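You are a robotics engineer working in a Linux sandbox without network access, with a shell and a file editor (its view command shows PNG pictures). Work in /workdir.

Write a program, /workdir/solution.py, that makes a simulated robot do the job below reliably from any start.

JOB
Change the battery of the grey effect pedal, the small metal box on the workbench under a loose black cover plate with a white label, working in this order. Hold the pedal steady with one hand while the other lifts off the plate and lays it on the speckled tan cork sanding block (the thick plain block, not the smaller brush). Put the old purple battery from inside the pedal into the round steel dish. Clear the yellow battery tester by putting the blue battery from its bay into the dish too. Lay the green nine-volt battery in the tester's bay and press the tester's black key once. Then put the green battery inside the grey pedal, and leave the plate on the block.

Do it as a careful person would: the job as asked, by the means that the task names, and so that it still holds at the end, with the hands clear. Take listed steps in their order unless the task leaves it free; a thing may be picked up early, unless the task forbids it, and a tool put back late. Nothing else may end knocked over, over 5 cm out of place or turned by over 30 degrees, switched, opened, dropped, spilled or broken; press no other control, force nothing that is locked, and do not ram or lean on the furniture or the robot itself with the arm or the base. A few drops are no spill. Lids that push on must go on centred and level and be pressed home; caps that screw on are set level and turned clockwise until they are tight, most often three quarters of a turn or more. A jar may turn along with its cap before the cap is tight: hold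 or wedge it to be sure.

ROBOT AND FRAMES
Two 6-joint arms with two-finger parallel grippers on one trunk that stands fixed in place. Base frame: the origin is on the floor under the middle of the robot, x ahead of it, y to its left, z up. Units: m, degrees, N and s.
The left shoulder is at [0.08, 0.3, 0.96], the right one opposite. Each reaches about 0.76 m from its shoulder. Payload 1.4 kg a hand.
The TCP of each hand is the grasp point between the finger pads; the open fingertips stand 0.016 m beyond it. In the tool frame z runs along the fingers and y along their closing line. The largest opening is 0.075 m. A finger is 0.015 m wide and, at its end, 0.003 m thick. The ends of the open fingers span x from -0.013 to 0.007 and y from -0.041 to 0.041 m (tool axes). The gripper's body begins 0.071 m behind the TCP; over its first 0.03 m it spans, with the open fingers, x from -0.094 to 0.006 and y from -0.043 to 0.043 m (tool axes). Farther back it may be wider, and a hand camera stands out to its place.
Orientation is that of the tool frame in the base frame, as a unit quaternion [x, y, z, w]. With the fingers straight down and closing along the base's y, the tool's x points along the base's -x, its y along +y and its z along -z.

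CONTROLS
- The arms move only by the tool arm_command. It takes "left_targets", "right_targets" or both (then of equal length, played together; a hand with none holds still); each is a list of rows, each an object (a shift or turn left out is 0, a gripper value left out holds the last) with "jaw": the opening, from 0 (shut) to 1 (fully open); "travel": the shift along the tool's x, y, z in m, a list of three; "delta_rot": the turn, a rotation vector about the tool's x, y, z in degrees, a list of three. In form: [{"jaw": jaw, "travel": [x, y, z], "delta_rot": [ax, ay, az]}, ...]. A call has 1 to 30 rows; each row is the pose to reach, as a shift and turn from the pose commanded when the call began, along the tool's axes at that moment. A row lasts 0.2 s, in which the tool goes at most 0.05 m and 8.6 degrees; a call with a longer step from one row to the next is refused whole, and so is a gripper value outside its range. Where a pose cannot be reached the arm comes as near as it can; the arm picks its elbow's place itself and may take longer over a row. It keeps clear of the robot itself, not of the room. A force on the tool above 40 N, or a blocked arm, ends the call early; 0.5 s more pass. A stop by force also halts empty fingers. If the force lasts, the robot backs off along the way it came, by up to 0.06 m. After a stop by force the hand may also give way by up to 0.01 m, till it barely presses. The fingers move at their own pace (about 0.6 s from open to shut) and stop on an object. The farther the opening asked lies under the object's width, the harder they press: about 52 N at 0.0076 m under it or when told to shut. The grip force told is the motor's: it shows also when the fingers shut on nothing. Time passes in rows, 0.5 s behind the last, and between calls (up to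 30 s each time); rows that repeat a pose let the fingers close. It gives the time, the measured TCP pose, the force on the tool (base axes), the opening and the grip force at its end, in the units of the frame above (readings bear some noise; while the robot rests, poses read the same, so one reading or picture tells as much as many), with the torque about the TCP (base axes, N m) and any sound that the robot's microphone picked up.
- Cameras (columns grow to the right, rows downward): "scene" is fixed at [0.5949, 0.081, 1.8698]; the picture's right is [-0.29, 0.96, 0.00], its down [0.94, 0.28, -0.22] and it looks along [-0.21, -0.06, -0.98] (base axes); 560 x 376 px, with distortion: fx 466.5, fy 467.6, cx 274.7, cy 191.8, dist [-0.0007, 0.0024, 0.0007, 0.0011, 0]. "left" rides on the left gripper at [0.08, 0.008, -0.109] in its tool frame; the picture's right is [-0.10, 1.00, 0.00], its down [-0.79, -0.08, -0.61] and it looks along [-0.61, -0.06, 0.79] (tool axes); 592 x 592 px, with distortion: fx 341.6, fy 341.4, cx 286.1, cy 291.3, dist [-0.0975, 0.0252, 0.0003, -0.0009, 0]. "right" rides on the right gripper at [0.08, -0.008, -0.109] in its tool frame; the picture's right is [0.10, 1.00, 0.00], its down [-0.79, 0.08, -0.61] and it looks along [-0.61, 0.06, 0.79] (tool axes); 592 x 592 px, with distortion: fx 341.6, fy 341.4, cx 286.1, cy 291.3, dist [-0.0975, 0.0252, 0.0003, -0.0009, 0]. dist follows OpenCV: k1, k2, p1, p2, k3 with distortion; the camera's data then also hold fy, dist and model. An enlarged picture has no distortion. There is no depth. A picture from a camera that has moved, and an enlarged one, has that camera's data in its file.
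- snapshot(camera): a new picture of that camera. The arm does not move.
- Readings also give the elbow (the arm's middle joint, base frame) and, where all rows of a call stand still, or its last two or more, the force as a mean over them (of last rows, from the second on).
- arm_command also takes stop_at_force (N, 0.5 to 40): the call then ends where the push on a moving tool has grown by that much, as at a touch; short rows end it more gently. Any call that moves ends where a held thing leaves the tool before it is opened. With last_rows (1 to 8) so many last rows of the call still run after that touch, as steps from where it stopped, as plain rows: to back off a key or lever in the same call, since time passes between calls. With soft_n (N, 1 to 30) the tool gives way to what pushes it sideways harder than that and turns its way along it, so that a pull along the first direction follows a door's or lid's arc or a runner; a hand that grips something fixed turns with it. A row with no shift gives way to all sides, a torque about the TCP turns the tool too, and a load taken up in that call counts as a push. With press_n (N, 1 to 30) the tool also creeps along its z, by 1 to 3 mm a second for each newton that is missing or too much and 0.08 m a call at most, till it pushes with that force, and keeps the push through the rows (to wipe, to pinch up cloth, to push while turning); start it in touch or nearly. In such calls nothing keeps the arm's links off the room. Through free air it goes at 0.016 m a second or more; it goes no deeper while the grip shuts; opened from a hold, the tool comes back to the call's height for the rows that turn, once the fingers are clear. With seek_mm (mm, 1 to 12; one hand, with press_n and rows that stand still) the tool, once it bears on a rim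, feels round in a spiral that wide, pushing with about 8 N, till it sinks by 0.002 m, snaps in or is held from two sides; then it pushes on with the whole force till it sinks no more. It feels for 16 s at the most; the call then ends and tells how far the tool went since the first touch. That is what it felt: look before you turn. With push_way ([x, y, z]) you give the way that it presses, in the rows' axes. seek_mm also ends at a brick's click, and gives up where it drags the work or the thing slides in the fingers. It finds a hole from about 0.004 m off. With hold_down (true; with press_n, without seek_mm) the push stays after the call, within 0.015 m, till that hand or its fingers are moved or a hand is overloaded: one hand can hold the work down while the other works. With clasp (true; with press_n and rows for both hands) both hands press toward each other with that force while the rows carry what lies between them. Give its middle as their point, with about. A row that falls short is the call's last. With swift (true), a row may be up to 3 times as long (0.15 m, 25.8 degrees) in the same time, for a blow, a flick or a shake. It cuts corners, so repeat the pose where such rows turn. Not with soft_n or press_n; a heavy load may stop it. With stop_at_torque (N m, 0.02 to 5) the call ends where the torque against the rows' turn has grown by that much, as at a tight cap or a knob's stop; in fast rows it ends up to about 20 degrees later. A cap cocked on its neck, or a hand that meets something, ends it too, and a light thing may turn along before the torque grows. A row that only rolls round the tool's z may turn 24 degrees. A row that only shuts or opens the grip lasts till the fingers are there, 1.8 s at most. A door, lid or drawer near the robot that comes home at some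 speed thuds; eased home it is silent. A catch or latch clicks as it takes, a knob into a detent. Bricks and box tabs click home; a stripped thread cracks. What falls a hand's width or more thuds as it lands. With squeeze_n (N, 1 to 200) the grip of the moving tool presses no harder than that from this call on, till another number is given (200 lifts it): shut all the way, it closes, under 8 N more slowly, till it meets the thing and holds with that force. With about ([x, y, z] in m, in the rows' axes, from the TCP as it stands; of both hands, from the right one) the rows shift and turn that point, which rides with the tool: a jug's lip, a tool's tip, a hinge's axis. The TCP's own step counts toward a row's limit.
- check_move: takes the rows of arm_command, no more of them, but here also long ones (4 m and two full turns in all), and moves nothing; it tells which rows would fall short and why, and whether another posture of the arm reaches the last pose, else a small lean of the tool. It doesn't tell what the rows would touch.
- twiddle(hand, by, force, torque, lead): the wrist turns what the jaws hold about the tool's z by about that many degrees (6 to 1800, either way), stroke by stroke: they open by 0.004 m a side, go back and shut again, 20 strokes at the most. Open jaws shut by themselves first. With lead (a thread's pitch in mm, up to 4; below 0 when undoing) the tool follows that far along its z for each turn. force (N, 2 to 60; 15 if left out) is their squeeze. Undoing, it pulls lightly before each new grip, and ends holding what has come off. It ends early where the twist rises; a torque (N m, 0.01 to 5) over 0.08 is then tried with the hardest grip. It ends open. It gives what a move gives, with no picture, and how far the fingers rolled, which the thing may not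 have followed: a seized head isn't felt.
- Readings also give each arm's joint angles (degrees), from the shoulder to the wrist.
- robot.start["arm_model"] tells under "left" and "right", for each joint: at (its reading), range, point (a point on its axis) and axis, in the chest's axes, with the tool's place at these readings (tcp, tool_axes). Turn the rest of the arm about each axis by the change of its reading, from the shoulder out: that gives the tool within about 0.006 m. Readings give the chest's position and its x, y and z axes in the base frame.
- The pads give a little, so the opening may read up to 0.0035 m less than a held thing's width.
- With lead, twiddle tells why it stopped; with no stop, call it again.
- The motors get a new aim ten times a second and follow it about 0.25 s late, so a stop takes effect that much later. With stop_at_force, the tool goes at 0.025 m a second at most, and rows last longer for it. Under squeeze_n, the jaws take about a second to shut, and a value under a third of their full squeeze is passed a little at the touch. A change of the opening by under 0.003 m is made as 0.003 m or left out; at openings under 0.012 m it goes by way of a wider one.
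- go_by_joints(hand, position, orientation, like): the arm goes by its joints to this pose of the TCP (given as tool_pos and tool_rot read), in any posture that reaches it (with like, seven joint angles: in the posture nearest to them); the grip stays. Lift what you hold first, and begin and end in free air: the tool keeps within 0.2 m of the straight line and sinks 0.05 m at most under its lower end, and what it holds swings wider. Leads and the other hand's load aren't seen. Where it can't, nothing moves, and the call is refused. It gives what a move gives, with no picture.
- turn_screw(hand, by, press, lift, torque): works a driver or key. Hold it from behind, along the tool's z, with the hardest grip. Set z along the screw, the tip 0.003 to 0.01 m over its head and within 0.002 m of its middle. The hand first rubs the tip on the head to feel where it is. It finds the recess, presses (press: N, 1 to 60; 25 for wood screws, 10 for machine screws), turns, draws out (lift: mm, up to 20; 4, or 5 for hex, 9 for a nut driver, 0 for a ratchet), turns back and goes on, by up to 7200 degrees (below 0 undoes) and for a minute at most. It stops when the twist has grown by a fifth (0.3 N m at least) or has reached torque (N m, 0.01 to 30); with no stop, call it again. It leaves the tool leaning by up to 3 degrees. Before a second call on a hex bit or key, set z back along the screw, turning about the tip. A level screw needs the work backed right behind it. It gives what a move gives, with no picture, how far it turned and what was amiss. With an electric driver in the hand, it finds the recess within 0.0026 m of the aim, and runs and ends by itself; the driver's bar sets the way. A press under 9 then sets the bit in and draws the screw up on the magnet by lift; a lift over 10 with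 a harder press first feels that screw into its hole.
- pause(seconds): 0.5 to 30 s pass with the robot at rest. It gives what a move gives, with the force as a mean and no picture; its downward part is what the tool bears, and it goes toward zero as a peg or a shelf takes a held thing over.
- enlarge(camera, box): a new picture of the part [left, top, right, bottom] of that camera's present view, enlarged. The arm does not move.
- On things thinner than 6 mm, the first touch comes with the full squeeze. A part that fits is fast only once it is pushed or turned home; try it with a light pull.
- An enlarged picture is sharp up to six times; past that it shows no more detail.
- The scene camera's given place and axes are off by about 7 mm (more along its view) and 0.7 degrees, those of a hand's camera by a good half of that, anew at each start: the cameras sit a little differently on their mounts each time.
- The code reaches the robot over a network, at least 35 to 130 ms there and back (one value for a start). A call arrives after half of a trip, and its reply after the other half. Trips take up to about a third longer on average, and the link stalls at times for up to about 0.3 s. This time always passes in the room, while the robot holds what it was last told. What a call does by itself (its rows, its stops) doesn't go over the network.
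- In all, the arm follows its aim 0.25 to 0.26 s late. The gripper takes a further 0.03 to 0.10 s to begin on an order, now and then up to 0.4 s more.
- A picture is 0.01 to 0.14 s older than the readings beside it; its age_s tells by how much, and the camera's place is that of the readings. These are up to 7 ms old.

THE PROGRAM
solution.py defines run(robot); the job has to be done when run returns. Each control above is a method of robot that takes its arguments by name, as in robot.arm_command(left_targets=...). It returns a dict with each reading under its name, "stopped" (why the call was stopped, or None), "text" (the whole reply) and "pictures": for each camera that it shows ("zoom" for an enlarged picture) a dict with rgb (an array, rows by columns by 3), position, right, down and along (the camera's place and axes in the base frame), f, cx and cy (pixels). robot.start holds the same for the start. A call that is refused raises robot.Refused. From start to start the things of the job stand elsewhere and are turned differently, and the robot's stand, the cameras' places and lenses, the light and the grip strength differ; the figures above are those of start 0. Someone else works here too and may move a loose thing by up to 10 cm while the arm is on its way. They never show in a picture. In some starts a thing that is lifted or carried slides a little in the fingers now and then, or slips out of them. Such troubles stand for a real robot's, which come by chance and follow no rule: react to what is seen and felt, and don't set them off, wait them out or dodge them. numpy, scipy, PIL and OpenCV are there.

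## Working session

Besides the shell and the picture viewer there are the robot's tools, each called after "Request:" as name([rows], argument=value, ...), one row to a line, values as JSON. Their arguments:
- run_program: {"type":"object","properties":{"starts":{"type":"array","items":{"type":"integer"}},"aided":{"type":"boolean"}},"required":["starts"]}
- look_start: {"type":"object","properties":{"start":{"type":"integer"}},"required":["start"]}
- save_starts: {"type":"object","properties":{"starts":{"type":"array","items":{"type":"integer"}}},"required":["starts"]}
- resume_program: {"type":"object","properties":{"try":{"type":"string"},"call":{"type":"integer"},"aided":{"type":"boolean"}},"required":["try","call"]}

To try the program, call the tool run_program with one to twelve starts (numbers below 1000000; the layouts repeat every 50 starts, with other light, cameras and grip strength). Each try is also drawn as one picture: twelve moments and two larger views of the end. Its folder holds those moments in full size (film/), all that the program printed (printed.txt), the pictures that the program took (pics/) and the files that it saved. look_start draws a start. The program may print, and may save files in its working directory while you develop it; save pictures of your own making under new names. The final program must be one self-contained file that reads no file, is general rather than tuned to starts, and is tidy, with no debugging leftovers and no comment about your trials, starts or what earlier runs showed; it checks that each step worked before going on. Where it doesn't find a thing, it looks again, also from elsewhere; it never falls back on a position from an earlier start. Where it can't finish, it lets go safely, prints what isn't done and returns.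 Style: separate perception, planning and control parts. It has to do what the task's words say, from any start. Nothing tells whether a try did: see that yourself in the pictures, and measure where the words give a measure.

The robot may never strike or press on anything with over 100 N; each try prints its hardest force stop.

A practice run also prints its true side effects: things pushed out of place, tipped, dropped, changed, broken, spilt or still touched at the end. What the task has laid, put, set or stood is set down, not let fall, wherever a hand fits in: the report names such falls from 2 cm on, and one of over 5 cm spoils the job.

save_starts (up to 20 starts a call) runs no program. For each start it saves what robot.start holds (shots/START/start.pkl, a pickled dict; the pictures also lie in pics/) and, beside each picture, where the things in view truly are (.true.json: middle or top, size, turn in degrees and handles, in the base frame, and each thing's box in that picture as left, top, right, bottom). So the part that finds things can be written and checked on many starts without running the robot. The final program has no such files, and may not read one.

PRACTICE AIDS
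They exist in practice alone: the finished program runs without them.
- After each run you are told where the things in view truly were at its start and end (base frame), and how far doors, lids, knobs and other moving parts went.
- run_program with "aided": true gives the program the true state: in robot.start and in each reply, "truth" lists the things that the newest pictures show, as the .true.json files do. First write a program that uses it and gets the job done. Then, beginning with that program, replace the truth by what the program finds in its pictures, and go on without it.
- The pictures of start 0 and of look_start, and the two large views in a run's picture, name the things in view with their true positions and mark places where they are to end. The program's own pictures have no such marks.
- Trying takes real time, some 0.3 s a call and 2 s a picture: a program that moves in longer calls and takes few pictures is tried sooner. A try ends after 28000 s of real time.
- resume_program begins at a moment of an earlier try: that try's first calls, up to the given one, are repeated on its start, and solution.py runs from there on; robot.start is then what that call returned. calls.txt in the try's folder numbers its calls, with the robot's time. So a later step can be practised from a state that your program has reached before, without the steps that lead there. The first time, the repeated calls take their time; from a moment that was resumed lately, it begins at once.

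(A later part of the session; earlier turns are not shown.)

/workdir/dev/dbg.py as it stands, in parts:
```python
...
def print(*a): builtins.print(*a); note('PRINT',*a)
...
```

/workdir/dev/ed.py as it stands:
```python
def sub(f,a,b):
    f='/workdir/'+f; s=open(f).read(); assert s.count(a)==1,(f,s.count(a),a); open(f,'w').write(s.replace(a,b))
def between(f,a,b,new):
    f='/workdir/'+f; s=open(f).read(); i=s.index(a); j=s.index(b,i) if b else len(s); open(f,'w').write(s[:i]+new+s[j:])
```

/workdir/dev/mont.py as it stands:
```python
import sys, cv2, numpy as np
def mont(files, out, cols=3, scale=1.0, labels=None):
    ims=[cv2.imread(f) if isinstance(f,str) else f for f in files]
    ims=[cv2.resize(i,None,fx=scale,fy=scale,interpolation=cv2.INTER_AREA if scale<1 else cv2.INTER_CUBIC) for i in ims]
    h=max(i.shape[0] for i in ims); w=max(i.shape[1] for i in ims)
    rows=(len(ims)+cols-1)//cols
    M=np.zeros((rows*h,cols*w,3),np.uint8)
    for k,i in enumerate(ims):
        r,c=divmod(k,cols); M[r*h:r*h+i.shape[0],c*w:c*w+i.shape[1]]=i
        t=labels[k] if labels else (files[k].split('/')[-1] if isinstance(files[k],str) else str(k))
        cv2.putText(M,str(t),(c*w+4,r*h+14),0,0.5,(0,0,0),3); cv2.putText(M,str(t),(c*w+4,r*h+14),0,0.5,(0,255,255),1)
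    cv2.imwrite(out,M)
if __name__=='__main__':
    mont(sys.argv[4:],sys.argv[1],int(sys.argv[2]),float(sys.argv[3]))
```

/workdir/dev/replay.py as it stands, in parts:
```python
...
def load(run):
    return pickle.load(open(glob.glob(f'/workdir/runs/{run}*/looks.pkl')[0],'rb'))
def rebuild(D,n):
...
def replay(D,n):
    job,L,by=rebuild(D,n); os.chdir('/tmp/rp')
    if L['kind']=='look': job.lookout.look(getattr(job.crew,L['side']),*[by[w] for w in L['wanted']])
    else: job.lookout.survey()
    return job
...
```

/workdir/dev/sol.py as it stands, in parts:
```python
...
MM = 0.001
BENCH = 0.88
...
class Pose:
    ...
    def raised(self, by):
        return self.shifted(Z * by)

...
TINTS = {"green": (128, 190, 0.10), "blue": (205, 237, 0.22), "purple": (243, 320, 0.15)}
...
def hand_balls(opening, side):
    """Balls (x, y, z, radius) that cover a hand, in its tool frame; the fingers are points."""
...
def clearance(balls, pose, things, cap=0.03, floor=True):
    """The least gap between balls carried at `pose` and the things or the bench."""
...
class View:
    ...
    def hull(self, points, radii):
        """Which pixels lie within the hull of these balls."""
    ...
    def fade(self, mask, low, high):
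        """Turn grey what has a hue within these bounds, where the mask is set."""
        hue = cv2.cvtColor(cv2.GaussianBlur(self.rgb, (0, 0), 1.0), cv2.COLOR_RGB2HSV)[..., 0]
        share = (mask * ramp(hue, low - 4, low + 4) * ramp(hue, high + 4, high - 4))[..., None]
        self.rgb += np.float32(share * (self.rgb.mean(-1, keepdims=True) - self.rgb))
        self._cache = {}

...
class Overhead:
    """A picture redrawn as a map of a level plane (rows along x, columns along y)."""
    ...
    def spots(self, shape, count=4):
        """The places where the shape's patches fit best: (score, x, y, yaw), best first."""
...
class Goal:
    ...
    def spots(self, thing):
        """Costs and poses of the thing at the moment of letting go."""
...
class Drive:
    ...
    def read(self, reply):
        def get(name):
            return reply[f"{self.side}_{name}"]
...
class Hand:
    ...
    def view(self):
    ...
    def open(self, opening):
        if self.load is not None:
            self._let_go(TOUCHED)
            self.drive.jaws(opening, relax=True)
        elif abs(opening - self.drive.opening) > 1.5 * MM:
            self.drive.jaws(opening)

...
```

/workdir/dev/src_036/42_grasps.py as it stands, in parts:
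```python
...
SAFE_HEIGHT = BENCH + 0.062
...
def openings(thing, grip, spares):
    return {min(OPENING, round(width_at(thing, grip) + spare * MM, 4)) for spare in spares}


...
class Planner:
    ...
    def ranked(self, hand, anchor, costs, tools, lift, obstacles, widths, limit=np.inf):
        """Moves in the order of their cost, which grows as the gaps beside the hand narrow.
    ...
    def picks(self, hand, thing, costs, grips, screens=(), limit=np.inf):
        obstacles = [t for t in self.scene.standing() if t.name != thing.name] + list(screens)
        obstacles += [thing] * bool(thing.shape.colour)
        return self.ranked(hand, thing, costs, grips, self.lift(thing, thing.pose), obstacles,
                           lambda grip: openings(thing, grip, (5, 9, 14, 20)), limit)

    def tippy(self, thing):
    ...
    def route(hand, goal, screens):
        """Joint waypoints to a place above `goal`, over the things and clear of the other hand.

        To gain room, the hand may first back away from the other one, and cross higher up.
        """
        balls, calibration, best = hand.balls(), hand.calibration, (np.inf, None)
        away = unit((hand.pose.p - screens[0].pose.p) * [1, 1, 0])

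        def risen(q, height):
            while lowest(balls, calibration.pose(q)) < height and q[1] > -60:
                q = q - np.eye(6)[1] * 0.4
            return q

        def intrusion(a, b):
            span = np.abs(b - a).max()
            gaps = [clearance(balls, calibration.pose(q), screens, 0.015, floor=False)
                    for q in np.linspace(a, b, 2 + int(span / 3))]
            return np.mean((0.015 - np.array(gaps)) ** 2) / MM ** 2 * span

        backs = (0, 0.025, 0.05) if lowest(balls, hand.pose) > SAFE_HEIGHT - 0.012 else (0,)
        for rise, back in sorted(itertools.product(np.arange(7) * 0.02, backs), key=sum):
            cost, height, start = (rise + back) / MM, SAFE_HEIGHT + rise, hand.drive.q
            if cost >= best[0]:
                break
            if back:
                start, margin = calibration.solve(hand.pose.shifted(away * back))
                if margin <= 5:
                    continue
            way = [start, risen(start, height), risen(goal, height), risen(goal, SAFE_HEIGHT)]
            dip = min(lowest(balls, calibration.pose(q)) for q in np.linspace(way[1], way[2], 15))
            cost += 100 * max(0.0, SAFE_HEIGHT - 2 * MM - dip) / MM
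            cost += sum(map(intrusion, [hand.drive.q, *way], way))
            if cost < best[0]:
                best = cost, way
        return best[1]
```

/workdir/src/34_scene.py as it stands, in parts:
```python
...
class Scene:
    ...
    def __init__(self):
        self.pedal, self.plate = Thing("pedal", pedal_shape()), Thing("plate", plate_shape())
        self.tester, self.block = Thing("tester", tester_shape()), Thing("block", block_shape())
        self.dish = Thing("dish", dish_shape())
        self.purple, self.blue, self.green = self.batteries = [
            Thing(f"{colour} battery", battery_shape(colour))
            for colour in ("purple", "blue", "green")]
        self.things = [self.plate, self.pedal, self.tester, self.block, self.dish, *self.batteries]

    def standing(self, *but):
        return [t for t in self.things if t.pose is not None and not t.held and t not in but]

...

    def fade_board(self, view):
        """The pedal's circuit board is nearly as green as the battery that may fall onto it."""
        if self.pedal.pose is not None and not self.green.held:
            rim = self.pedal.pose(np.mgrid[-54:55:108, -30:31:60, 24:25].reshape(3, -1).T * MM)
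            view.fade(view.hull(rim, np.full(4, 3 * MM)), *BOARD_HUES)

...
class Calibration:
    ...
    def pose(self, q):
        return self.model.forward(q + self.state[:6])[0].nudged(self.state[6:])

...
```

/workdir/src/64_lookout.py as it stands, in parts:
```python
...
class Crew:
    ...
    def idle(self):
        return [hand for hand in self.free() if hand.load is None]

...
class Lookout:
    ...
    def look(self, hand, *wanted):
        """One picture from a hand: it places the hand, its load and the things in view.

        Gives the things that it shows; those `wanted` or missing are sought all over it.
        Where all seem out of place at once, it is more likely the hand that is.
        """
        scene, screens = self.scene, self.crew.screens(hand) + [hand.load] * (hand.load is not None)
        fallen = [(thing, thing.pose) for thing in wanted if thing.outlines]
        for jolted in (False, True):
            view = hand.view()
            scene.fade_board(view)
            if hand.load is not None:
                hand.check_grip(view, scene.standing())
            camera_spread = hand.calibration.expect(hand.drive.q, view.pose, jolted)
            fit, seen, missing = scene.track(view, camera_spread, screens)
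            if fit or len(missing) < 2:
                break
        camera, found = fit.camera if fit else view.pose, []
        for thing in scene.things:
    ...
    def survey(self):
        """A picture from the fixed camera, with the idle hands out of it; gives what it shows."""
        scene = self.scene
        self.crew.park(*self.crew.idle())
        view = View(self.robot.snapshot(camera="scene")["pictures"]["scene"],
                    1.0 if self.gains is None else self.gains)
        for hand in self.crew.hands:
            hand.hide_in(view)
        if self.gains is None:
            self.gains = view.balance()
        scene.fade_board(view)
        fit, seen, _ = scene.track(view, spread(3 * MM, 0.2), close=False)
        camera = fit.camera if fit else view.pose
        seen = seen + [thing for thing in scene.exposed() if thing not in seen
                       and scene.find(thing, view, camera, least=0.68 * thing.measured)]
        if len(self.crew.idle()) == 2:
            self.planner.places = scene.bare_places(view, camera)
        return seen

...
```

```bash
cd /workdir && cat > dev/tr.sh <<'E'
#!/bin/bash
# tr.sh RUN_start pattern lines : condensed trace from the last match of a pattern on
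f=/workdir/runs/$1/trace.txt; n=$(grep -n "$2" $f | tail -1 | cut -d: -f1)
tail -n +$n $f | grep -vE "steer" | grep -vE "^   #[0-9]+ t=[0-9]+ [a-z]+ rows=[0-9]+  " | sed -E 's/(pla|tes|dis|blo|pur|blu)[?*]? [0-9.]+\/[0-9]+ e\[[^]]*\]-?[0-9]* ?\|? ?//g; s/corr \[[^]]*\] //; s/np.float64//g; s/([0-9]\.[0-9]{4})[0-9]+/\1/g' | cut -c1-170 | head -$3
E
chmod +x dev/tr.sh; dev/tr.sh 037_start132 "DROP over the pedal" 32; echo; dev/tr.sh 037_start150 "DROP over the pedal" 52; echo;  dev/tr.sh 037_start153 "DROP over the tester" 13; tail -1 runs/037_start153/trace.txt | grep -o "gre[^;]*"
```

```text
PRINT INJECTED DROP over the pedal
PRINT Trying again: the green battery slipped out of the right hand.
MOVE green battery
INSPECT green battery
  look #291 left 5.1s/m29 ped 0.95/196 e[-5.8 -2.4 -0. ]-0 | gre 0.91/50 e[-2.8 -6.1 -1.3]179
  look #293 left 1.0s/m34 ped 0.93/209 e[-5.7 -2.6  0. ]-0 | gre 0.88/50 e[-2.8 -6.1 -1.1]179
   outlines True 1 0.0s misfit 0.13 -> 0.13  tilt 12
   outlines True 2 0.1s misfit 0.12 -> 0.12  tilt 12
  look #295 left 0.8s/m35 ped 0.93/209 e[-5.7 -2.5  0. ]-0 | gre 0.89/50 e[-2.8 -6.  -1.1]179
   outlines True 3 0.1s misfit 0.18 -> 0.18  tilt 13
  look #297 left 0.5s/m23 ped 0.92/222 e[-5.2 -2.3 -0. ]-0 | gre 0.99/36 e[-4.1 -6.6 -0.4]179
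 plan 1.2s ('left green battery cost 7.43 at [560.7  49.7 922.5] yaw -63 pitch 47 roll -13 open 35', '->', 'pedal', '')
   #298 t=554 left rows=1 jaw=35.0 [ 549.5   95.8 1007.1] w=34.7 g=0 F= [ 0.6  0.3 -0.1]
 approach left green battery cost 7.43 at [560.7  49.7 922.5] yaw -63 pitch 47 roll -13 open 35
   outlines True 4 0.1s misfit 0.25 -> 0.25  tilt 13
  look #300 left 0.7s/m15 ped 0.79/195 e[-5.3 -2.4  0. ]-0 | gre 0.99/35 e[-5.7 -4.4 -0.4]-1
   outlines True 5 0.2s misfit 0.26 -> 0.26  tilt 13
  look #302 left 0.8s/m16 ped 0.80/195 e[-5.4 -2.4  0. ]-0 | gre 0.89/32 e[-5.8 -4.3 -0.2]-1
  lowered; off by [-0.3 -0.5  0.5] () {'slack': inf}
   outlines True 6 0.2s misfit 0.28 -> 0.28  tilt 13
  look #304 left 0.9s/m18 ped 0.80/194 e[-5.6 -2.5  0. ]-1 | gre 0.93/27 e[-5.7 -4.4  0. ]-1
  lowered; off by [ 0.  -0.6 -0.1] (0.0, (0.0051)) {}
   #306 t=564 left rows=1 jaw=0.0 [565.3  46.9 927.2] w=24.7 g=54 F= [-4.3  0.8 -0.3]
  look #308 left 0.5s/m10 ped 0.80/167 e[-5.4 -2.2  0. ]-1 | gre* 0.93/15 e[-5.2 -3.8 -0.7]-0
     grip [12.3  0.  10. ]  yaw -63 pitch 46 roll -13 load tilt [ 0.1 12.9]
 approach left pedal cost 3.49 at [563.4  49.3 921.8] yaw -86 pitch 46 roll 8 open 30
  look #310 left 0.5s/m19 ped 0.86/165 e[-5.5 -2.   0. ]-1 | gre* 0.81/15 e[-5.6 -3.4 -0.3]-1
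     grip [12.4  0.1  9.6]  yaw -85 pitch 46 roll 8 load tilt [-0.2 -7.8]
  look #312 left 0.5s/m20 ped 0.86/165 e[-5.4 -1.8  0. ]-0 | gre* 0.74/15 e[-5.9 -3.3 -0.3]-1
     grip [12.5  0.1  9.6]  yaw -85 pitch 46 roll 8 load tilt [ 0.1 -7.9]
  look #315 left 0.5s/m21 ped 0.88/158 e[-5.2 -1.9  0. ]-0 | gre* 0.75/15 e[-5.9 -3.8 -0.3]-0
     grip [12.4  0.1  9.7]  yaw -85 pitch 46 roll 8 load tilt [-0.1 -8.1]

PRINT INJECTED DROP over the pedal
PRINT Trying again: the green battery slipped out of the right hand.
MOVE green battery
INSPECT green battery
  look #217 left 1.1s/m34 ped 0.92/237 e[-6.3  5.7  0. ]0 | gre 0.92/42 e[-2.8  0.2 -1.7]180
   outlines True 1 0.0s misfit 0.39 -> 0.39  tilt 3
   outlines True 2 0.1s misfit 0.38 -> 0.38  tilt 1
  look #219 left 1.4s/m12 ped 0.93/236 e[-6.3  5.7  0. ]0 | gre 0.96/34 e[-3.   0.3 -2.1]-180
   outlines True 3 0.2s misfit 0.54 -> 0.54  tilt 2
  look #221 left 1.1s/m15 ped 0.92/240 e[-6.8  5.7  0. ]0 | gre 0.93/29 e[-5.3 -0.7 -1.3]179
 plan 0.2s ('left green battery cost 4.68 at [532.8  23.3 920.1] yaw -7 pitch 34 roll -2 open 62', '->', 'pedal', '')
   #222 t=476 left rows=1 jaw=62.0 [531.1  65.  993.8] w=61.9 g=0 F= [-4.   0.6 -2.2]
 approach left green battery cost 4.68 at [532.8  23.3 920.1] yaw -7 pitch 34 roll -2 open 62
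   outlines True 4 0.1s misfit 0.36 -> 0.36  tilt 1
  look #224 left 1.0s/m23 ped 0.91/215 e[-6.4  5.5  0. ]1 | gre 0.97/50 e[-4.5  1.5 -0.1]180
   outlines True 5 0.2s misfit 0.33 -> 0.33  tilt 0
  look #226 left 1.1s/m25 ped 0.89/220 e[-6.2  5.5  0. ]1 | gre 0.98/50 e[-4.8  1.6  0.2]-180
   outlines True 6 0.3s misfit 0.32 -> 0.32  tilt 0
  look #228 left 1.1s/m24 ped 0.90/216 e[-6.1  5.5 -0. ]1 | gre 0.99/50 e[-5.   1.6  0.4]-179
  lowered; off by [ 0.1  0.4 -2.7] () {'slack': inf}
   outlines True 7 0.3s misfit 0.27 -> 0.27  tilt 1
  look #230 left 1.1s/m29 ped 0.83/202 e[-5.5  5.5 -0. ]0 | gre 0.99/50 e[-5.1  1.6  0.7]-179
  lowered; off by [ 0.5  0.1 -0.8] (0.0, (0.0032)) {}
   #232 t=495 left rows=1 jaw=0.0 [539.2  14.9 927.5] w=49.9 g=52 F= [ 3.5 -1.9  1.5]
   #233 t=496 left rows=1 jaw=61.9 [539.1  14.7 927.4] w=61.9 g=0 F= [ 0.1 -0.1 -0.6]
PRINT Trying again: the left hand has no clean grip on the green battery.
MOVE green battery
INSPECT green battery
  look #236 left 1.3s/m11 ped 0.92/228 e[-6.8  4.3 -0. ]1 | gre 0.94/34 e[-4.2 -0.2 -1.6]179
   outlines True 1 0.0s misfit 0.24 -> 0.24  tilt 2
   outlines True 2 0.1s misfit 0.21 -> 0.21  tilt 2
  look #238 left 1.0s/m12 ped 0.92/233 e[-6.8  4.4 -0. ]1 | gre 0.93/29 e[-4.1 -0.2 -1.7]179
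   outlines True 3 0.1s misfit 0.44 -> 0.44  tilt 3
  look #240 left 0.8s/m15 ped 0.92/250 e[-7.4  4.6 -0. ]1 | gre 0.89/33 e[-6.3 -0.7 -1.3]180
 plan 1.7s ('left green battery cost 7.17 at [529.5  21.6 920. ] yaw -6 pitch 35 roll -3 open 62', '->', 'pedal', '')
 approach left green battery cost 7.17 at [529.5  21.6 920. ] yaw -6 pitch 35 roll -3 open 62
   outlines True 4 0.1s misfit 0.39 -> 0.39  tilt 1
  look #242 left 0.7s/m29 ped 0.93/203 e[-6.6  4.6 -0. ]1 | gre 0.98/50 e[-4.8  1.  -0.4]180
   outlines True 5 0.2s misfit 0.41 -> 0.41  tilt 1
  look #244 left 0.8s/m22 ped 0.92/203 e[-6.6  4.6 -0. ]1 | gre 0.98/50 e[-5.   1.2 -0.3]-180
  lowered; off by [-0.3  1.  -6.7] () {'slack': inf}
   outlines True 6 0.2s misfit 0.65 -> 0.65  tilt 1
  look #246 left 0.8s/m31 ped 0.90/187 e[-5.9  4.5 -0. ]1 | gre 0.87/50 e[-5.6  1.2  0.1]-180
   outlines True 7 0.2s misfit 0.95 -> 0.95  tilt 1
  look #249 left 0.8s/m33 ped 0.90/195 e[-5.7  4.6 -0. ]1 | gre 0.89/50 e[-5.6  1.3  0.2]-179
   outlines True 8 0.3s misfit 1.18 -> 1.18  tilt 1
  look #251 left 0.9s/m36 ped 0.89/205 e[-5.8  4.6 -0. ]1 | gre 0.90/50 e[-5.3  1.2  0.1]-180
  lowered; off by [ 0.1 -0.3  0.5] (0.0, (0.0035)) {}
   #253 t=530 left rows=1 jaw=0.0 [537.2  14.5 928.5] w=46.8 g=52 F= [ 0.7  0.2 -1.4]
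  look #255 left 2.0s/m27 ped? 0.12/148 e[  1.2  -1.4 -29. ]1 | gre* 0.73/43 e[-4.2  1.3 -0.3]-180
     grip [ 5.2 -0.3 18.1]  yaw -6 pitch 34 roll 1 load tilt [-1.  -2.7]
 approach left pedal cost 4.21 at [539.5  34.9 922.1] yaw -5 pitch 37 roll -0 open 52

PRINT INJECTED DROP over the tester
PRINT Trying again: the green battery slipped out of the right hand.
MOVE green battery
INSPECT green battery
  look #178 right 3.4s/m26 ped 0.83/138 e[-2.4 -5.   0. ]-0 | gre? 0.15/39 e[ 91.7 -24.6  10.5]-37
  survey #180 4.0s ped 0.88/245 e[-2.4 -5.   0. ]-0 | gre 0.19/46 e[243.4 313.6  -8.9]-14
  look #182 left 4.4s/m22 gre 0.77/36 e[223.5 325.1  -1.4]68
   outlines True 1 0.0s misfit 3.99 -> 3.99  tilt 27
   outlines True 2 0.1s misfit 3.99 -> 2.08 OVERRULED tilt 88
  look #184 left 4.1s/m23 gre 0.23/22 e[329.4 325.7 -76. ]49
 plan 1.8s None
PRINT Stopping: no hand can take the green battery to the tester.
PRINT Not done: test the green battery; put the green battery into the pedal; check the result.
gre [ 478. -109.  904.] yaw -54.0 tilt 90
```

```bash
cd /workdir && python3 - <<'E'
import pickle,numpy as np
D=pickle.load(open('runs/037_start132/looks.pkl','rb')); last=None
for L in D['looks']:
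    t=L.get('truth',{}).get('pedal')
    if t and (last is None or np.abs(np.subtract(t['centre'],last)).max()>0.003): last=t['centre']; print(L['n'],last,t['yaw'])
E
grep -n "PRINT" runs/037_start132/trace.txt
```

```text
5 [0.52, -0.02, 0.904] 0.0
138 [0.543, 0.062, 0.904] -14.0
239:PRINT INJECTED DROP over the tester
241:PRINT Trying again: the green battery slipped out of the right hand.
312:PRINT Trying again: the green battery slipped out of the right hand.
439:PRINT INJECTED DROP over the pedal
441:PRINT Trying again: the green battery slipped out of the right hand.
499:PRINT The battery is changed.
```

```bash
cd /workdir && n=$(grep -n "look #138" runs/037_start132/trace.txt | cut -d: -f1); sed -n "$((n-110)),$((n+2))p" runs/037_start132/trace.txt | grep -v steer | sed -E 's/(pla|blo|blu|gre)[?*]? [0-9.]+\/[0-9]+ e\[[^]]*\]-?[0-9]* ?\|? ?//g; s/corr \[[^]]*\] //; s/np.float64//g; s/([0-9]\.[0-9]{4})[0-9]+/\1/g' | cut -c1-190 | sed -n '/MOVE purple/,$p' | head -60
```

```text
(no output)
```

```bash
cd /workdir && n=$(grep -n "look #138" runs/037_start132/trace.txt | cut -d: -f1); sed -n "1,$((n+2))p" runs/037_start132/trace.txt | grep -nE "MOVE|plan|look.*ped" | sed -E 's/(pla|blo|blu|gre|dis|tes|pur)[?*]? [0-9.]+\/[0-9]+ e\[[^]]*\]-?[0-9]* ?\|? ?//g; s/corr \[[^]]*\] //; s/np.float64//g; s/([0-9]\.[0-9]{4})[0-9]+/\1/g' | cut -c1-170 | tail -32
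```

```text
64:  look #51 left 1.1s/m38 ped 0.86/119 e[0.5 4.7 0. ]-1 | 
67:  look #54 left 1.2s/m32 ped 0.85/64 e[0.1 5.4 0. ]-1 | 
71:  look #56 left 1.0s/m43 ped 0.91/83 e[-0.5  3.8  0. ]-2 | 
74:  look #58 left 1.0s/m41 ped 0.96/59 e[-0.4  3.4  0. ]-2 | 
86:  look #66 left 0.8s/m12 ped 0.92/194 e[-3.8  3.8  0. ]-1 | 
87:MOVE purple battery
92:  look #70 right 1.1s/m11 ped 0.93/210 e[-2.7  5.2  0. ]-1 | 
93: plan 0.4s ('left purple battery cost 5.01 at [543.5 -10.5 920.9] yaw -70 pitch 45 roll 0 open 40', '->', 'dish', '')
98:  look #74 left 1.0s/m33 ped 0.85/238 e[-2.   5.2  0. ]-1 | 
100:  look #76 left 1.0s/m29 ped 0.87/227 e[-2.1  5.3  0. ]-1 | 
106:  look #81 left 1.1s/m27 ped 0.87/220 e[-1.9  5.5  0. ]-1 | 
109:  look #83 left 0.9s/m27 ped 0.87/216 e[-2.   5.6  0. ]-1 | 
113:  look #85 left 4.2s/m32 ped 0.79/193 e[-2.2  6.   0. ]-1 | 
119:  look #89 left 1.1s/m19 ped 0.87/212 e[-1.9  5.7  0. ]-1 | 
123:  look #91 left 0.7s/m59 ped 0.94/18 e[-2.   4.9  0. ]-2 | 
135:  look #98 left 5.5s/m35 ped 0.97/88 e[-2.4  4.9  0. ]-1 | 
136:MOVE blue battery
140:  look #101 right 1.1s/m13 ped 0.92/157 e[-2.6  5.   0. ]-1 | 
141: plan 1.7s ('right blue battery cost 2.54 at [ 545.4 -170.1  923.7] yaw -1 pitch 25 roll -0 open 68', '->', 'bench', ((0.2666), array([ 0.5, -0.1]), 330))
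145:  look #104 right 0.8s/m33 ped 0.91/106 e[-2.5  5.8  0. ]-1 | 
147:  look #106 right 0.7s/m33 ped 0.89/89 e[-2.3  5.8  0. ]-1 | 
153:  look #110 right 0.5s/m30 ped 0.90/99 e[-2.4  5.8  0. ]-1 | 
157:  look #112 right 1.3s/m40 ped 0.89/133 e[-1.9  5.5  0. ]-1 | 
160:  look #114 right 1.0s/m39 ped 0.86/97 e[-1.8  5.1 -0. ]-1 | 
169:  look #119 right 1.2s/m17 ped 0.96/205 e[-2.   5.2 -0. ]-1 | 
170: plan 0.7s ('left blue battery cost 1.91 at [467.9 -95.8 902.9] yaw -30 pitch 35 roll -0 open 35', '->', 'dish', '')
175:  look #123 left 0.7s/m17 ped 0.93/173 e[-1.8  5.  -0. ]-1 | 
177:  look #125 left 0.8s/m12 ped 0.91/171 e[-1.9  4.9 -0. ]-1 | 
181:  look #128 left 0.6s/m12 ped 0.92/163 e[-1.9  5.  -0. ]-1 | 
185:  look #130 left 0.6s/m26 ped 0.88/152 e[-2.2  5.  -0. ]-1 | 
188:  look #132 left 0.7s/m23 ped 0.89/156 e[-2.  5. -0.]-1 | 
194:  look #136 left 0.6s/m23 ped 0.90/156 e[-2.   4.8 -0. ]-1 | 
```

```bash
cd /workdir && sed -n 158,202p runs/037_start132/trace.txt | sed -E 's/(pla|blo|gre|tes|pur)[?*]? [0-9.]+\/[0-9]+ e\[[^]]*\]-?[0-9]* ?\|? ?//g; s/corr \[[^]]*\] //; s/np.float64//g; s/([0-9]\.[0-9]{4})[0-9]+/\1/g' | cut -c1-190 | grep -v steer; cd runs/037_start132; python3 /workdir/dev/mont.py /workdir/view/a.png 3 0.55 v132_left.jpg v136_left.jpg v138_left.jpg
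```

```text
     grip [ 8.  -1.5 19.8]  yaw 59 pitch 32 roll -3 load tilt [3.1 4.3]
   #113 t=227 right rows=5  [ 470.7 -102.4  929.7] w=43.7 g=55 F= [-3.3 -1.1 -0.2]
  look #114 right 1.0s/m39 ped 0.86/97 e[-1.8  5.1 -0. ]-1 | dis 0.73/88 e[-0.7  3.9 -0. ] | blu* 0.95/38 e[-2.8  6.3 -0.4]-1 | 
     grip [ 8.  -1.5 19.7]  yaw 61 pitch 27 roll 0 load tilt [-0.7 -0.6]
   #115 t=230 right rows=6  [ 475.2 -102.   911.2] w=43.7 g=55 F= [3.3 1.7 4.7]
  lowered; off by [ 1.6  0.7 -0.9] ((0.004), 0.003) {}
   #116 t=231 right rows=3 jaw=52.0 [ 475.6 -101.2  911.2] w=51.7 g=0 F= [0.2 0.6 1. ]
   #117 t=233 right rows=3  [ 475.7 -101.3  921. ] w=51.7 g=0 F= [ 0.9 -0.1 -1.7]
INSPECT blue battery
   #118 t=236 right rows=13  [ 467.  -103.1  999.9] w=51.7 g=0 F= [-9.4 -4.9 -5.3]
  look #119 right 1.2s/m17 ped 0.96/205 e[-2.   5.2 -0. ]-1 | dis 0.89/116 e[-0.8  2.7 -0. ] | blu 1.00/50 e[-3.   5.3  0.5]-1 | 
 plan 0.7s ('left blue battery cost 1.91 at [467.9 -95.8 902.9] yaw -30 pitch 35 roll -0 open 35', '->', 'dish', '')
   #120 t=239 left rows=1 jaw=35.0 [ 272.1  336.2 1058.5] w=34.8 g=0 F= [2.  0.5 1.1]
 approach left blue battery cost 1.91 at [467.9 -95.8 902.9] yaw -30 pitch 35 roll -0 open 35
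   #121 t=243 right rows=19  [ 274.8 -345.1 1061. ] w=51.7 g=0 F= [ 0.3  0.5 -0.5]
   #122 t=250 left rows=28  [ 467.4 -103.9  967.9] w=34.8 g=0 F= [-4.5  6.5 -2.2]
  look #123 left 0.7s/m17 ped 0.93/173 e[-1.8  5.  -0. ]-1 | blu 0.99/50 e[-2.9  4.5  0.6]-0
   #124 t=251 left rows=2  [ 469.1 -106.8  961.1] w=34.8 g=0 F= [-6.4  8.1 -2.1]
  look #125 left 0.8s/m12 ped 0.91/171 e[-1.9  4.9 -0. ]-1 | blu 0.99/50 e[-3.1  4.5  0.6]-1 | 
   #126 t=253 left rows=2  [ 468.6 -108.1  961.2] w=34.8 g=0 F= [ 6.8 -7.1  3.3]
   #127 t=254 left rows=2  [ 467.7 -108.4  959.9] w=34.8 g=0 F= [ 2.7 -0.8  2.7]
  look #128 left 0.6s/m12 ped 0.92/163 e[-1.9  5.  -0. ]-1 | blu 1.00/50 e[-3.   4.5  0.5]-1 | 
   #129 t=258 left rows=10  [ 466.  -109.1  920.8] w=34.8 g=0 F= [ 4.7 -5.3  0.6]
  lowered; off by [-2.6  0.2 -6.1] () {'slack': inf}
  look #130 left 0.6s/m26 ped 0.88/152 e[-2.2  5.  -0. ]-1 | blu 0.99/50 e[-2.8  4.3  0.5]-1 | 
   #131 t=259 left rows=2  [ 468.1 -108.9  929.4] w=34.8 g=0 F= [-3.7  4.4 -2.7]
  look #132 left 0.7s/m23 ped 0.89/156 e[-2.  5. -0.]-1 | blu 0.99/50 e[-2.8  4.5  0.4]-1 | 
   #133 t=262 left rows=5  [ 468.6 -109.5  908.7] w=34.8 g=0 F= [ 5.6 -5.3  2.1]
  lowered; off by [ 0.4 -0.5 -1.9] (0.0, (0.0036)) {}
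   #134 t=263 left rows=1 jaw=0.0 [ 468.7 -109.3  908.7] w=25.2 g=55 F= [ 4.9 -4.9  0.6]
   #135 t=264 left rows=3  [ 468.5 -109.2  931.9] w=25.2 g=55 F= [-2.9  4.5 -2.9]
  look #136 left 0.6s/m23 ped 0.90/156 e[-2.   4.8 -0. ]-1 | blu* 1.00/20 e[-2.6  5.1  0.1]-0 | 
     grip [ 2.6 -0.  13.1]  yaw -29 pitch 35 roll 0 load tilt [-0.4  0.1]
 approach left dish cost 0.00 at [593.7 178.7 914.2] yaw 0 pitch 35 roll 0 open 30
   #137 t=269 left rows=19  [594.5 170.  966.5] w=24.7 g=55 F= [10.2 -3.7  1.6]
  look #138 left 0.6s/m42 dis 0.54/158 e[-4.5 -5.1 -0. ] | blu* 0.99/34 e[-2.6 -3.8 -0.3]-1
     grip [ 9.1 -0.3 22.5] SLID yaw -0 pitch 36 roll -1 load tilt [ 4.3 -2. ]
   #139 t=271 left rows=3  [599.2 185.1 965.9] w=24.7 g=55 F= [-5.2  1.7 -1.4]
  look #140 left 0.5s/m36 dis 0.67/154 e[-4.4 -4.7 -0. ] | blu* 0.99/33 e[-3.1 -3.8  0.3]-1
     grip [ 9.  -0.4 22.6]  yaw 0 pitch 36 roll 0 load tilt [ 3.5 -1.1]
```

View /workdir/view/a.png

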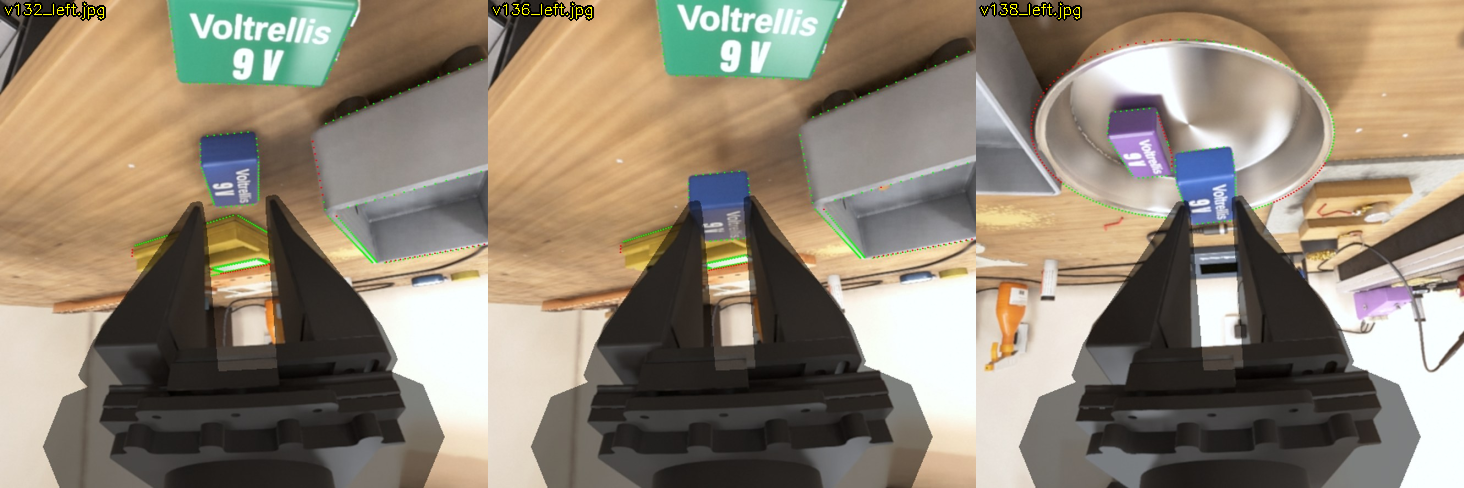

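```bash
cd /workdir && cat > /tmp/a.py <<'E'
import glob,pickle,numpy as np
out=[]; zc=[]
for f in sorted(glob.glob('/workdir/runs/0[23][0-9]_*/looks.pkl')):
    try: D=pickle.load(open(f,'rb'))
    except Exception: continue
    first={}
    for L in D['looks']:
        for side,h in L['hands'].items():
            if h['load'] and h['grip']:
                p,R=h['grip']; c=-R.T@p
                k=(side,h['load']); first.setdefault(k,[c,0]); first[k][1]=max(first[k][1],np.linalg.norm(c-first[k][0]))
            else:
                for k in [k for k in first if k[0]==side]:
                    out.append((round(first.pop(k)[1]*1e3,1),f[14:26],k[1][:3]))
out.sort(reverse=True); print(len(out),*out[:24])
E
python3 /tmp/a.py; sed -n '/def follow/,/def jaws/p' src/60_drive.py
```

```text
749 (np.float64(15.5), '028_start51/', 'pla') (np.float64(13.6), '036_start131', 'gre') (np.float64(11.2), '037_start132', 'blu') (np.float64(10.2), '035_start124', 'pur') (np.float64(8.2), '021_start37/', 'blu') (np.float64(8.1), '034_start85/', 'pur') (np.float64(7.8), '033_start103', 'pla') (np.float64(7.7), '021_start32/', 'gre') (np.float64(7.1), '036_start128', 'gre') (np.float64(6.2), '028_start35/', 'gre') (np.float64(6.0), '028_start50/', 'pur') (np.float64(5.7), '037_start128', 'gre') (np.float64(5.3), '028_start4/l', 'pur') (np.float64(5.3), '021_start37/', 'gre') (np.float64(5.1), '029_start53/', 'pla') (np.float64(4.5), '033_start102', 'gre') (np.float64(4.4), '037_start150', 'pur') (np.float64(4.3), '028_start50/', 'gre') (np.float64(4.1), '037_start137', 'gre') (np.float64(4.0), '037_start153', 'blu') (np.float64(3.8), '037_start154', 'pur') (np.float64(3.8), '033_start100', 'pur') (np.float64(3.8), '030_start55/', 'gre') (np.float64(3.8), '021_start37/', 'pla')
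    def follow(self, path, speed, free, dwell):
        """Go through joint waypoints and dwell some rows; gives the reason for an early stop."""
        last_way = path[-1] - (self.q if len(path) == 1 else path[-2])
        commands = self._bridged(self._commands(path, speed))
        commands += commands[-1:] * dwell
        for first in range(0, len(commands), 30):
            stopped = self._play(commands[first:first + 30])
            if stopped:
                return stopped
        if free:
            self.bias += 0.6 * (np.abs(last_way) > 0.5) * np.clip(path[-1] - self.q, -1, 1)
        return None

    def jaws(self, opening, squeeze=None, relax=False):
```

```bash
cd /workdir && cat > /tmp/e.py <<'E'
import sys; sys.path.insert(0,'/workdir/dev')
from ed import *
f='src/42_grasps.py'
sub(f,'''        To gain room, the hand may first back away from the other one, and cross higher up.
        """
        balls, calibration, best = hand.balls(), hand.calibration, (np.inf, None)
''','''        To gain room, the hand may first back away from the other one, and cross higher up.
        A load is given room to slide down in the fingers.
        """
        balls, calibration, best = hand.balls(), hand.calibration, (np.inf, None)
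        safe = SAFE_HEIGHT + 13 * MM * (hand.load is not None)
''')
sub(f,'(rise + back) / MM, SAFE_HEIGHT + rise,','(rise + back) / MM, safe + rise,')
sub(f,'risen(goal, height), risen(goal, SAFE_HEIGHT)]','risen(goal, height), risen(goal, safe)]')
sub(f,'max(0.0, SAFE_HEIGHT - 2 * MM - dip)','max(0.0, safe - 2 * MM - dip)')
sub(f,'''        obstacles = [t for t in self.scene.standing() if t.name != thing.name] + list(screens)
        obstacles += [thing] * bool(thing.shape.colour)
        return self.ranked(hand, thing, costs, grips, self.lift(thing, thing.pose), obstacles,
                           lambda grip: openings(thing, grip, (5, 9, 14, 20)), limit)
''','''        others = [t for t in self.scene.standing() if t.name != thing.name]

        def widths(grip):
            """The openings from which the fingers shut on the thing with nothing else between."""
            def free(opening):
                balls, tool = hand_balls(opening, hand.sign), thing.pose @ grip
                return clearance(balls, tool.raised(MM), others, MM, floor=False) > -0.2 * MM

            steps = sorted(openings(thing, grip, (1, 5, 9, 14, 20)))
            return list(itertools.takewhile(free, steps) if thing.shape.colour else steps)[1:]

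        obstacles = others + list(screens) + [thing] * bool(thing.shape.colour)
        lift = self.lift(thing, thing.pose)
        return self.ranked(hand, thing, costs, grips, lift, obstacles, widths, limit)
''')
f='src/34_scene.py'
sub(f,'''*self.batteries]

    def standing''','''*self.batteries]
        self.clutter = None

    def standing''')
sub(f,'''    def fade_board(self, view):
        """The pedal's circuit board is nearly as green as the battery that may fall onto it."""
''','''    def note_clutter(self, view, camera):
        """Remember where other things have a battery's colour, in case it has to be sought."""
        chart, self.clutter = Overhead(view, camera, BENCH + 0.01), []
        homes = [t.pose.p for t in (self.pedal, self.tester, self.green) if t.pose is not None]
        for battery in self.batteries:
            for score, *place, _ in chart.spots(battery.shape, 8):
                if score > 0.25 and all(math.dist(place, home[:2]) > 0.07 for home in homes):
                    self.clutter.append((battery, np.array([[*place, chart.z]])))

    def fade_lookalikes(self, view):
        """Grey out what could pass for a fallen battery: clutter, and the pedal's circuit board."""
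        for battery, point in self.clutter or ():
            if battery.fell and not battery.held:
                view.fade(view.hull(point, np.array([0.03])), *TINTS[battery.shape.colour][:2])
''')
f='src/64_lookout.py'
s=open('/workdir/'+f).read().replace('fade_board','fade_lookalikes'); open('/workdir/'+f,'w').write(s)
sub(f,'''        if len(self.crew.idle()) == 2:
            self.planner.places''','''        if scene.clutter is None:
            scene.note_clutter(view, camera)
        if len(self.crew.idle()) == 2:
            self.planner.places''')
E
python3 /tmp/e.py; sed -i 's/fade_board/fade_lookalikes/' dev/t7[78].py; dev/build.sh dev/dbg.py dev/inject2.py; awk 'length>100{print FILENAME":"FNR}' src/*; cat > dev/t80.py <<'E'
import sys,os; os.environ['QUIET']='1'; sys.path.insert(0,'/workdir/dev')
from replay import *
P=builtins.print
D=load(sys.argv[1]); sv=[l['n'] for l in D['looks'] if l['kind']=='survey' and 'n' in l]
cl=replay(D,sv[0]).scene.clutter; P([(b.name[:3],(p[0,:2]*1e3).round().tolist()) for b,p in cl])
for n in map(int,sys.argv[2:]):
    job,L,by=rebuild(D,n); s=job.scene; s.clutter=[(by[b.name],p) for b,p in cl]; s.green.fell=True; os.chdir('/tmp/rp')
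    seen=job.lookout.survey() if L['kind']=='survey' else job.lookout.look(getattr(job.crew,L['side']),s.green)
    P(n,s.green in seen,s.green.pose.p*1e3,s.green.pose.R[2],L['truth']['green battery']['centre'])
E
OMP_NUM_THREADS=1 timeout 300 python3 dev/t80.py 037_start153 178 180;  OMP_NUM_THREADS=1 timeout 300 python3 dev/t80.py 037_start127; OMP_NUM_THREADS=1 timeout 300 python3 dev/t80.py 035_start124; python3 dev/mont.py view/a.png 2 0.8 runs/037_start153/v178_right.jpg runs/037_start153/v180_scene.jpg
```

```text
[('blu', [712.0, 96.0]), ('blu', [714.0, 102.0]), ('gre', [716.0, 208.0]), ('gre', [714.0, 210.0]), ('gre', [712.0, 208.0])]
178 False [ 569.7 -133.6  914.5] [0. 0. 1.] [0.478, -0.109, 0.904]
180 True [ 475.5 -114.   904. ] [1. 0. 0.] [0.478, -0.109, 0.904]
[('gre', [666.0, 182.0]), ('gre', [674.0, 178.0]), ('gre', [650.0, 176.0])]
[]
```

View /workdir/view/a.png

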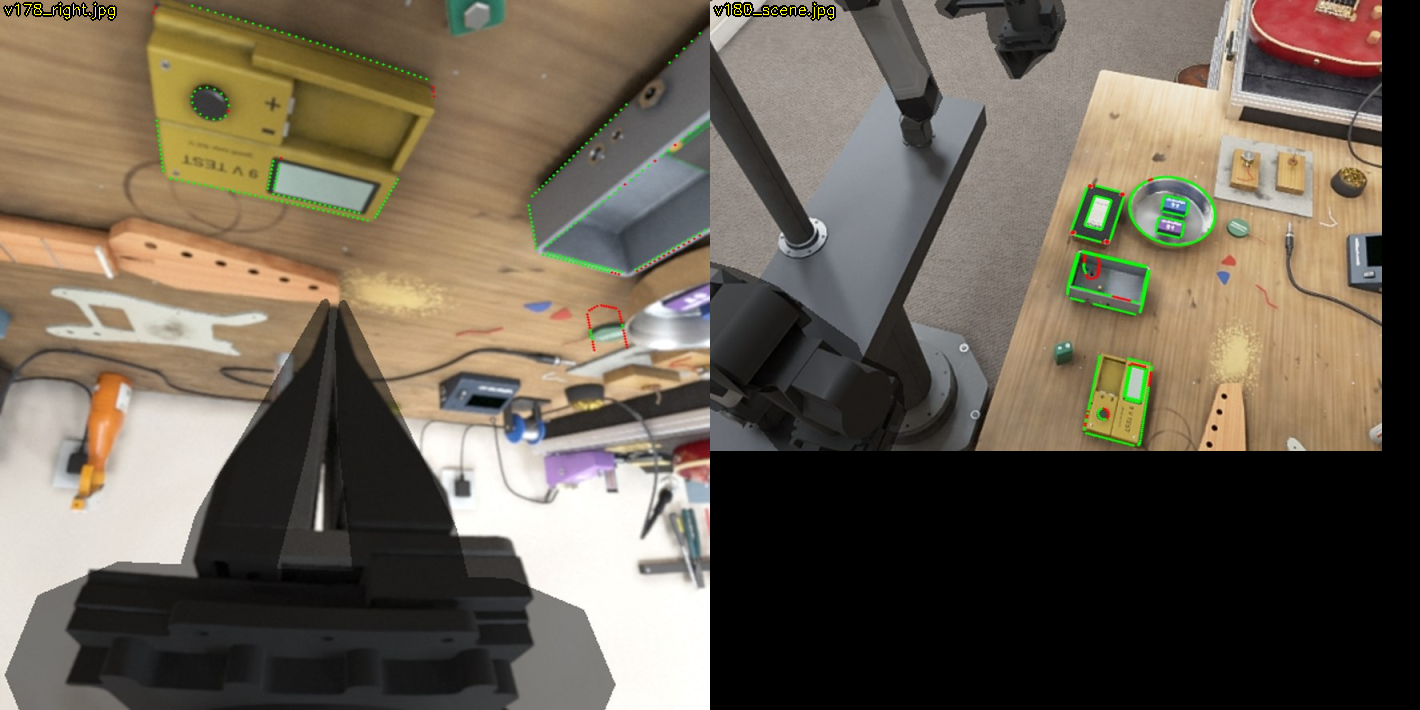

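```bash
cd /workdir; ls; ls src dev | head -150; cat dev/build.sh; wc -l src/*.py solution.py
```

```text
dev
pics
runs
shots
solution.py
src
start0
view
dev:
base.py
build.sh
crop.py
d004.pkl
d008.pkl
dbg.py
dims.py
e1.py
e2.py
e3.py
e4.py
e5.py
e6.py
e7.py
e8.py
ed.py
fn.sh
inject.py
inject2.py
kin.py
log.py
mkset.py
mont.py
replay.py
sol.py
sol_032.py
src_021
src_025
src_028
src_030
src_032
src_033
src_036
t1.py
t10.py
t11.py
t12.py
t13.py
t14.py
t15.py
t16.py
t17.py
t18.py
t19.py
t2.py
t20.py
t21.py
t22.py
t23.py
t24.py
t25.py
t26.py
t27.py
t28.py
t29.py
t3.py
t30.py
t31.py
t32.py
t33.py
t4.py
t40.py
t41.py
t42.py
t43.py
t44.py
t45.py
t46.py
t47.py
t48.py
t49.py
t5.py
t50.py
t51.py
t52.py
t53.py
t54.py
t55.py
t56.py
t57.py
t58.py
t59.py
t6.py
t60.py
t61.py
t62.py
t63.py
t64.py
t7.py
t70.py
t71.py
t72.py
t73.py
t74.py
t75.py
t76.py
t77.py
t78.py
t79.py
t8.py
t80.py
t9.py
tr.py
tr.sh
util.py
viz.py
x_hold.py
x_lag.py

src:
10_geometry.py
20_shapes.py
30_vision.py
32_search.py
34_scene.py
40_arm_model.py
41_goals.py
42_grasps.py
60_drive.py
62_hand.py
64_lookout.py
70_job.py
#!/bin/bash
# build.sh [extra files]: concatenates src (and extras) into solution.py, and src alone into dev/sol.py
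cd /workdir
cat src/*.py > dev/sol.py
cat src/*.py "$@" > solution.py
   113 src/10_geometry.py
   334 src/20_shapes.py
   359 src/30_vision.py
   162 src/32_search.py
   309 src/34_scene.py
    87 src/40_arm_model.py
   135 src/41_goals.py
   386 src/42_grasps.py
   111 src/60_drive.py
   213 src/62_hand.py
   182 src/64_lookout.py
   289 src/70_job.py
  2789 solution.py
  5469 total
```

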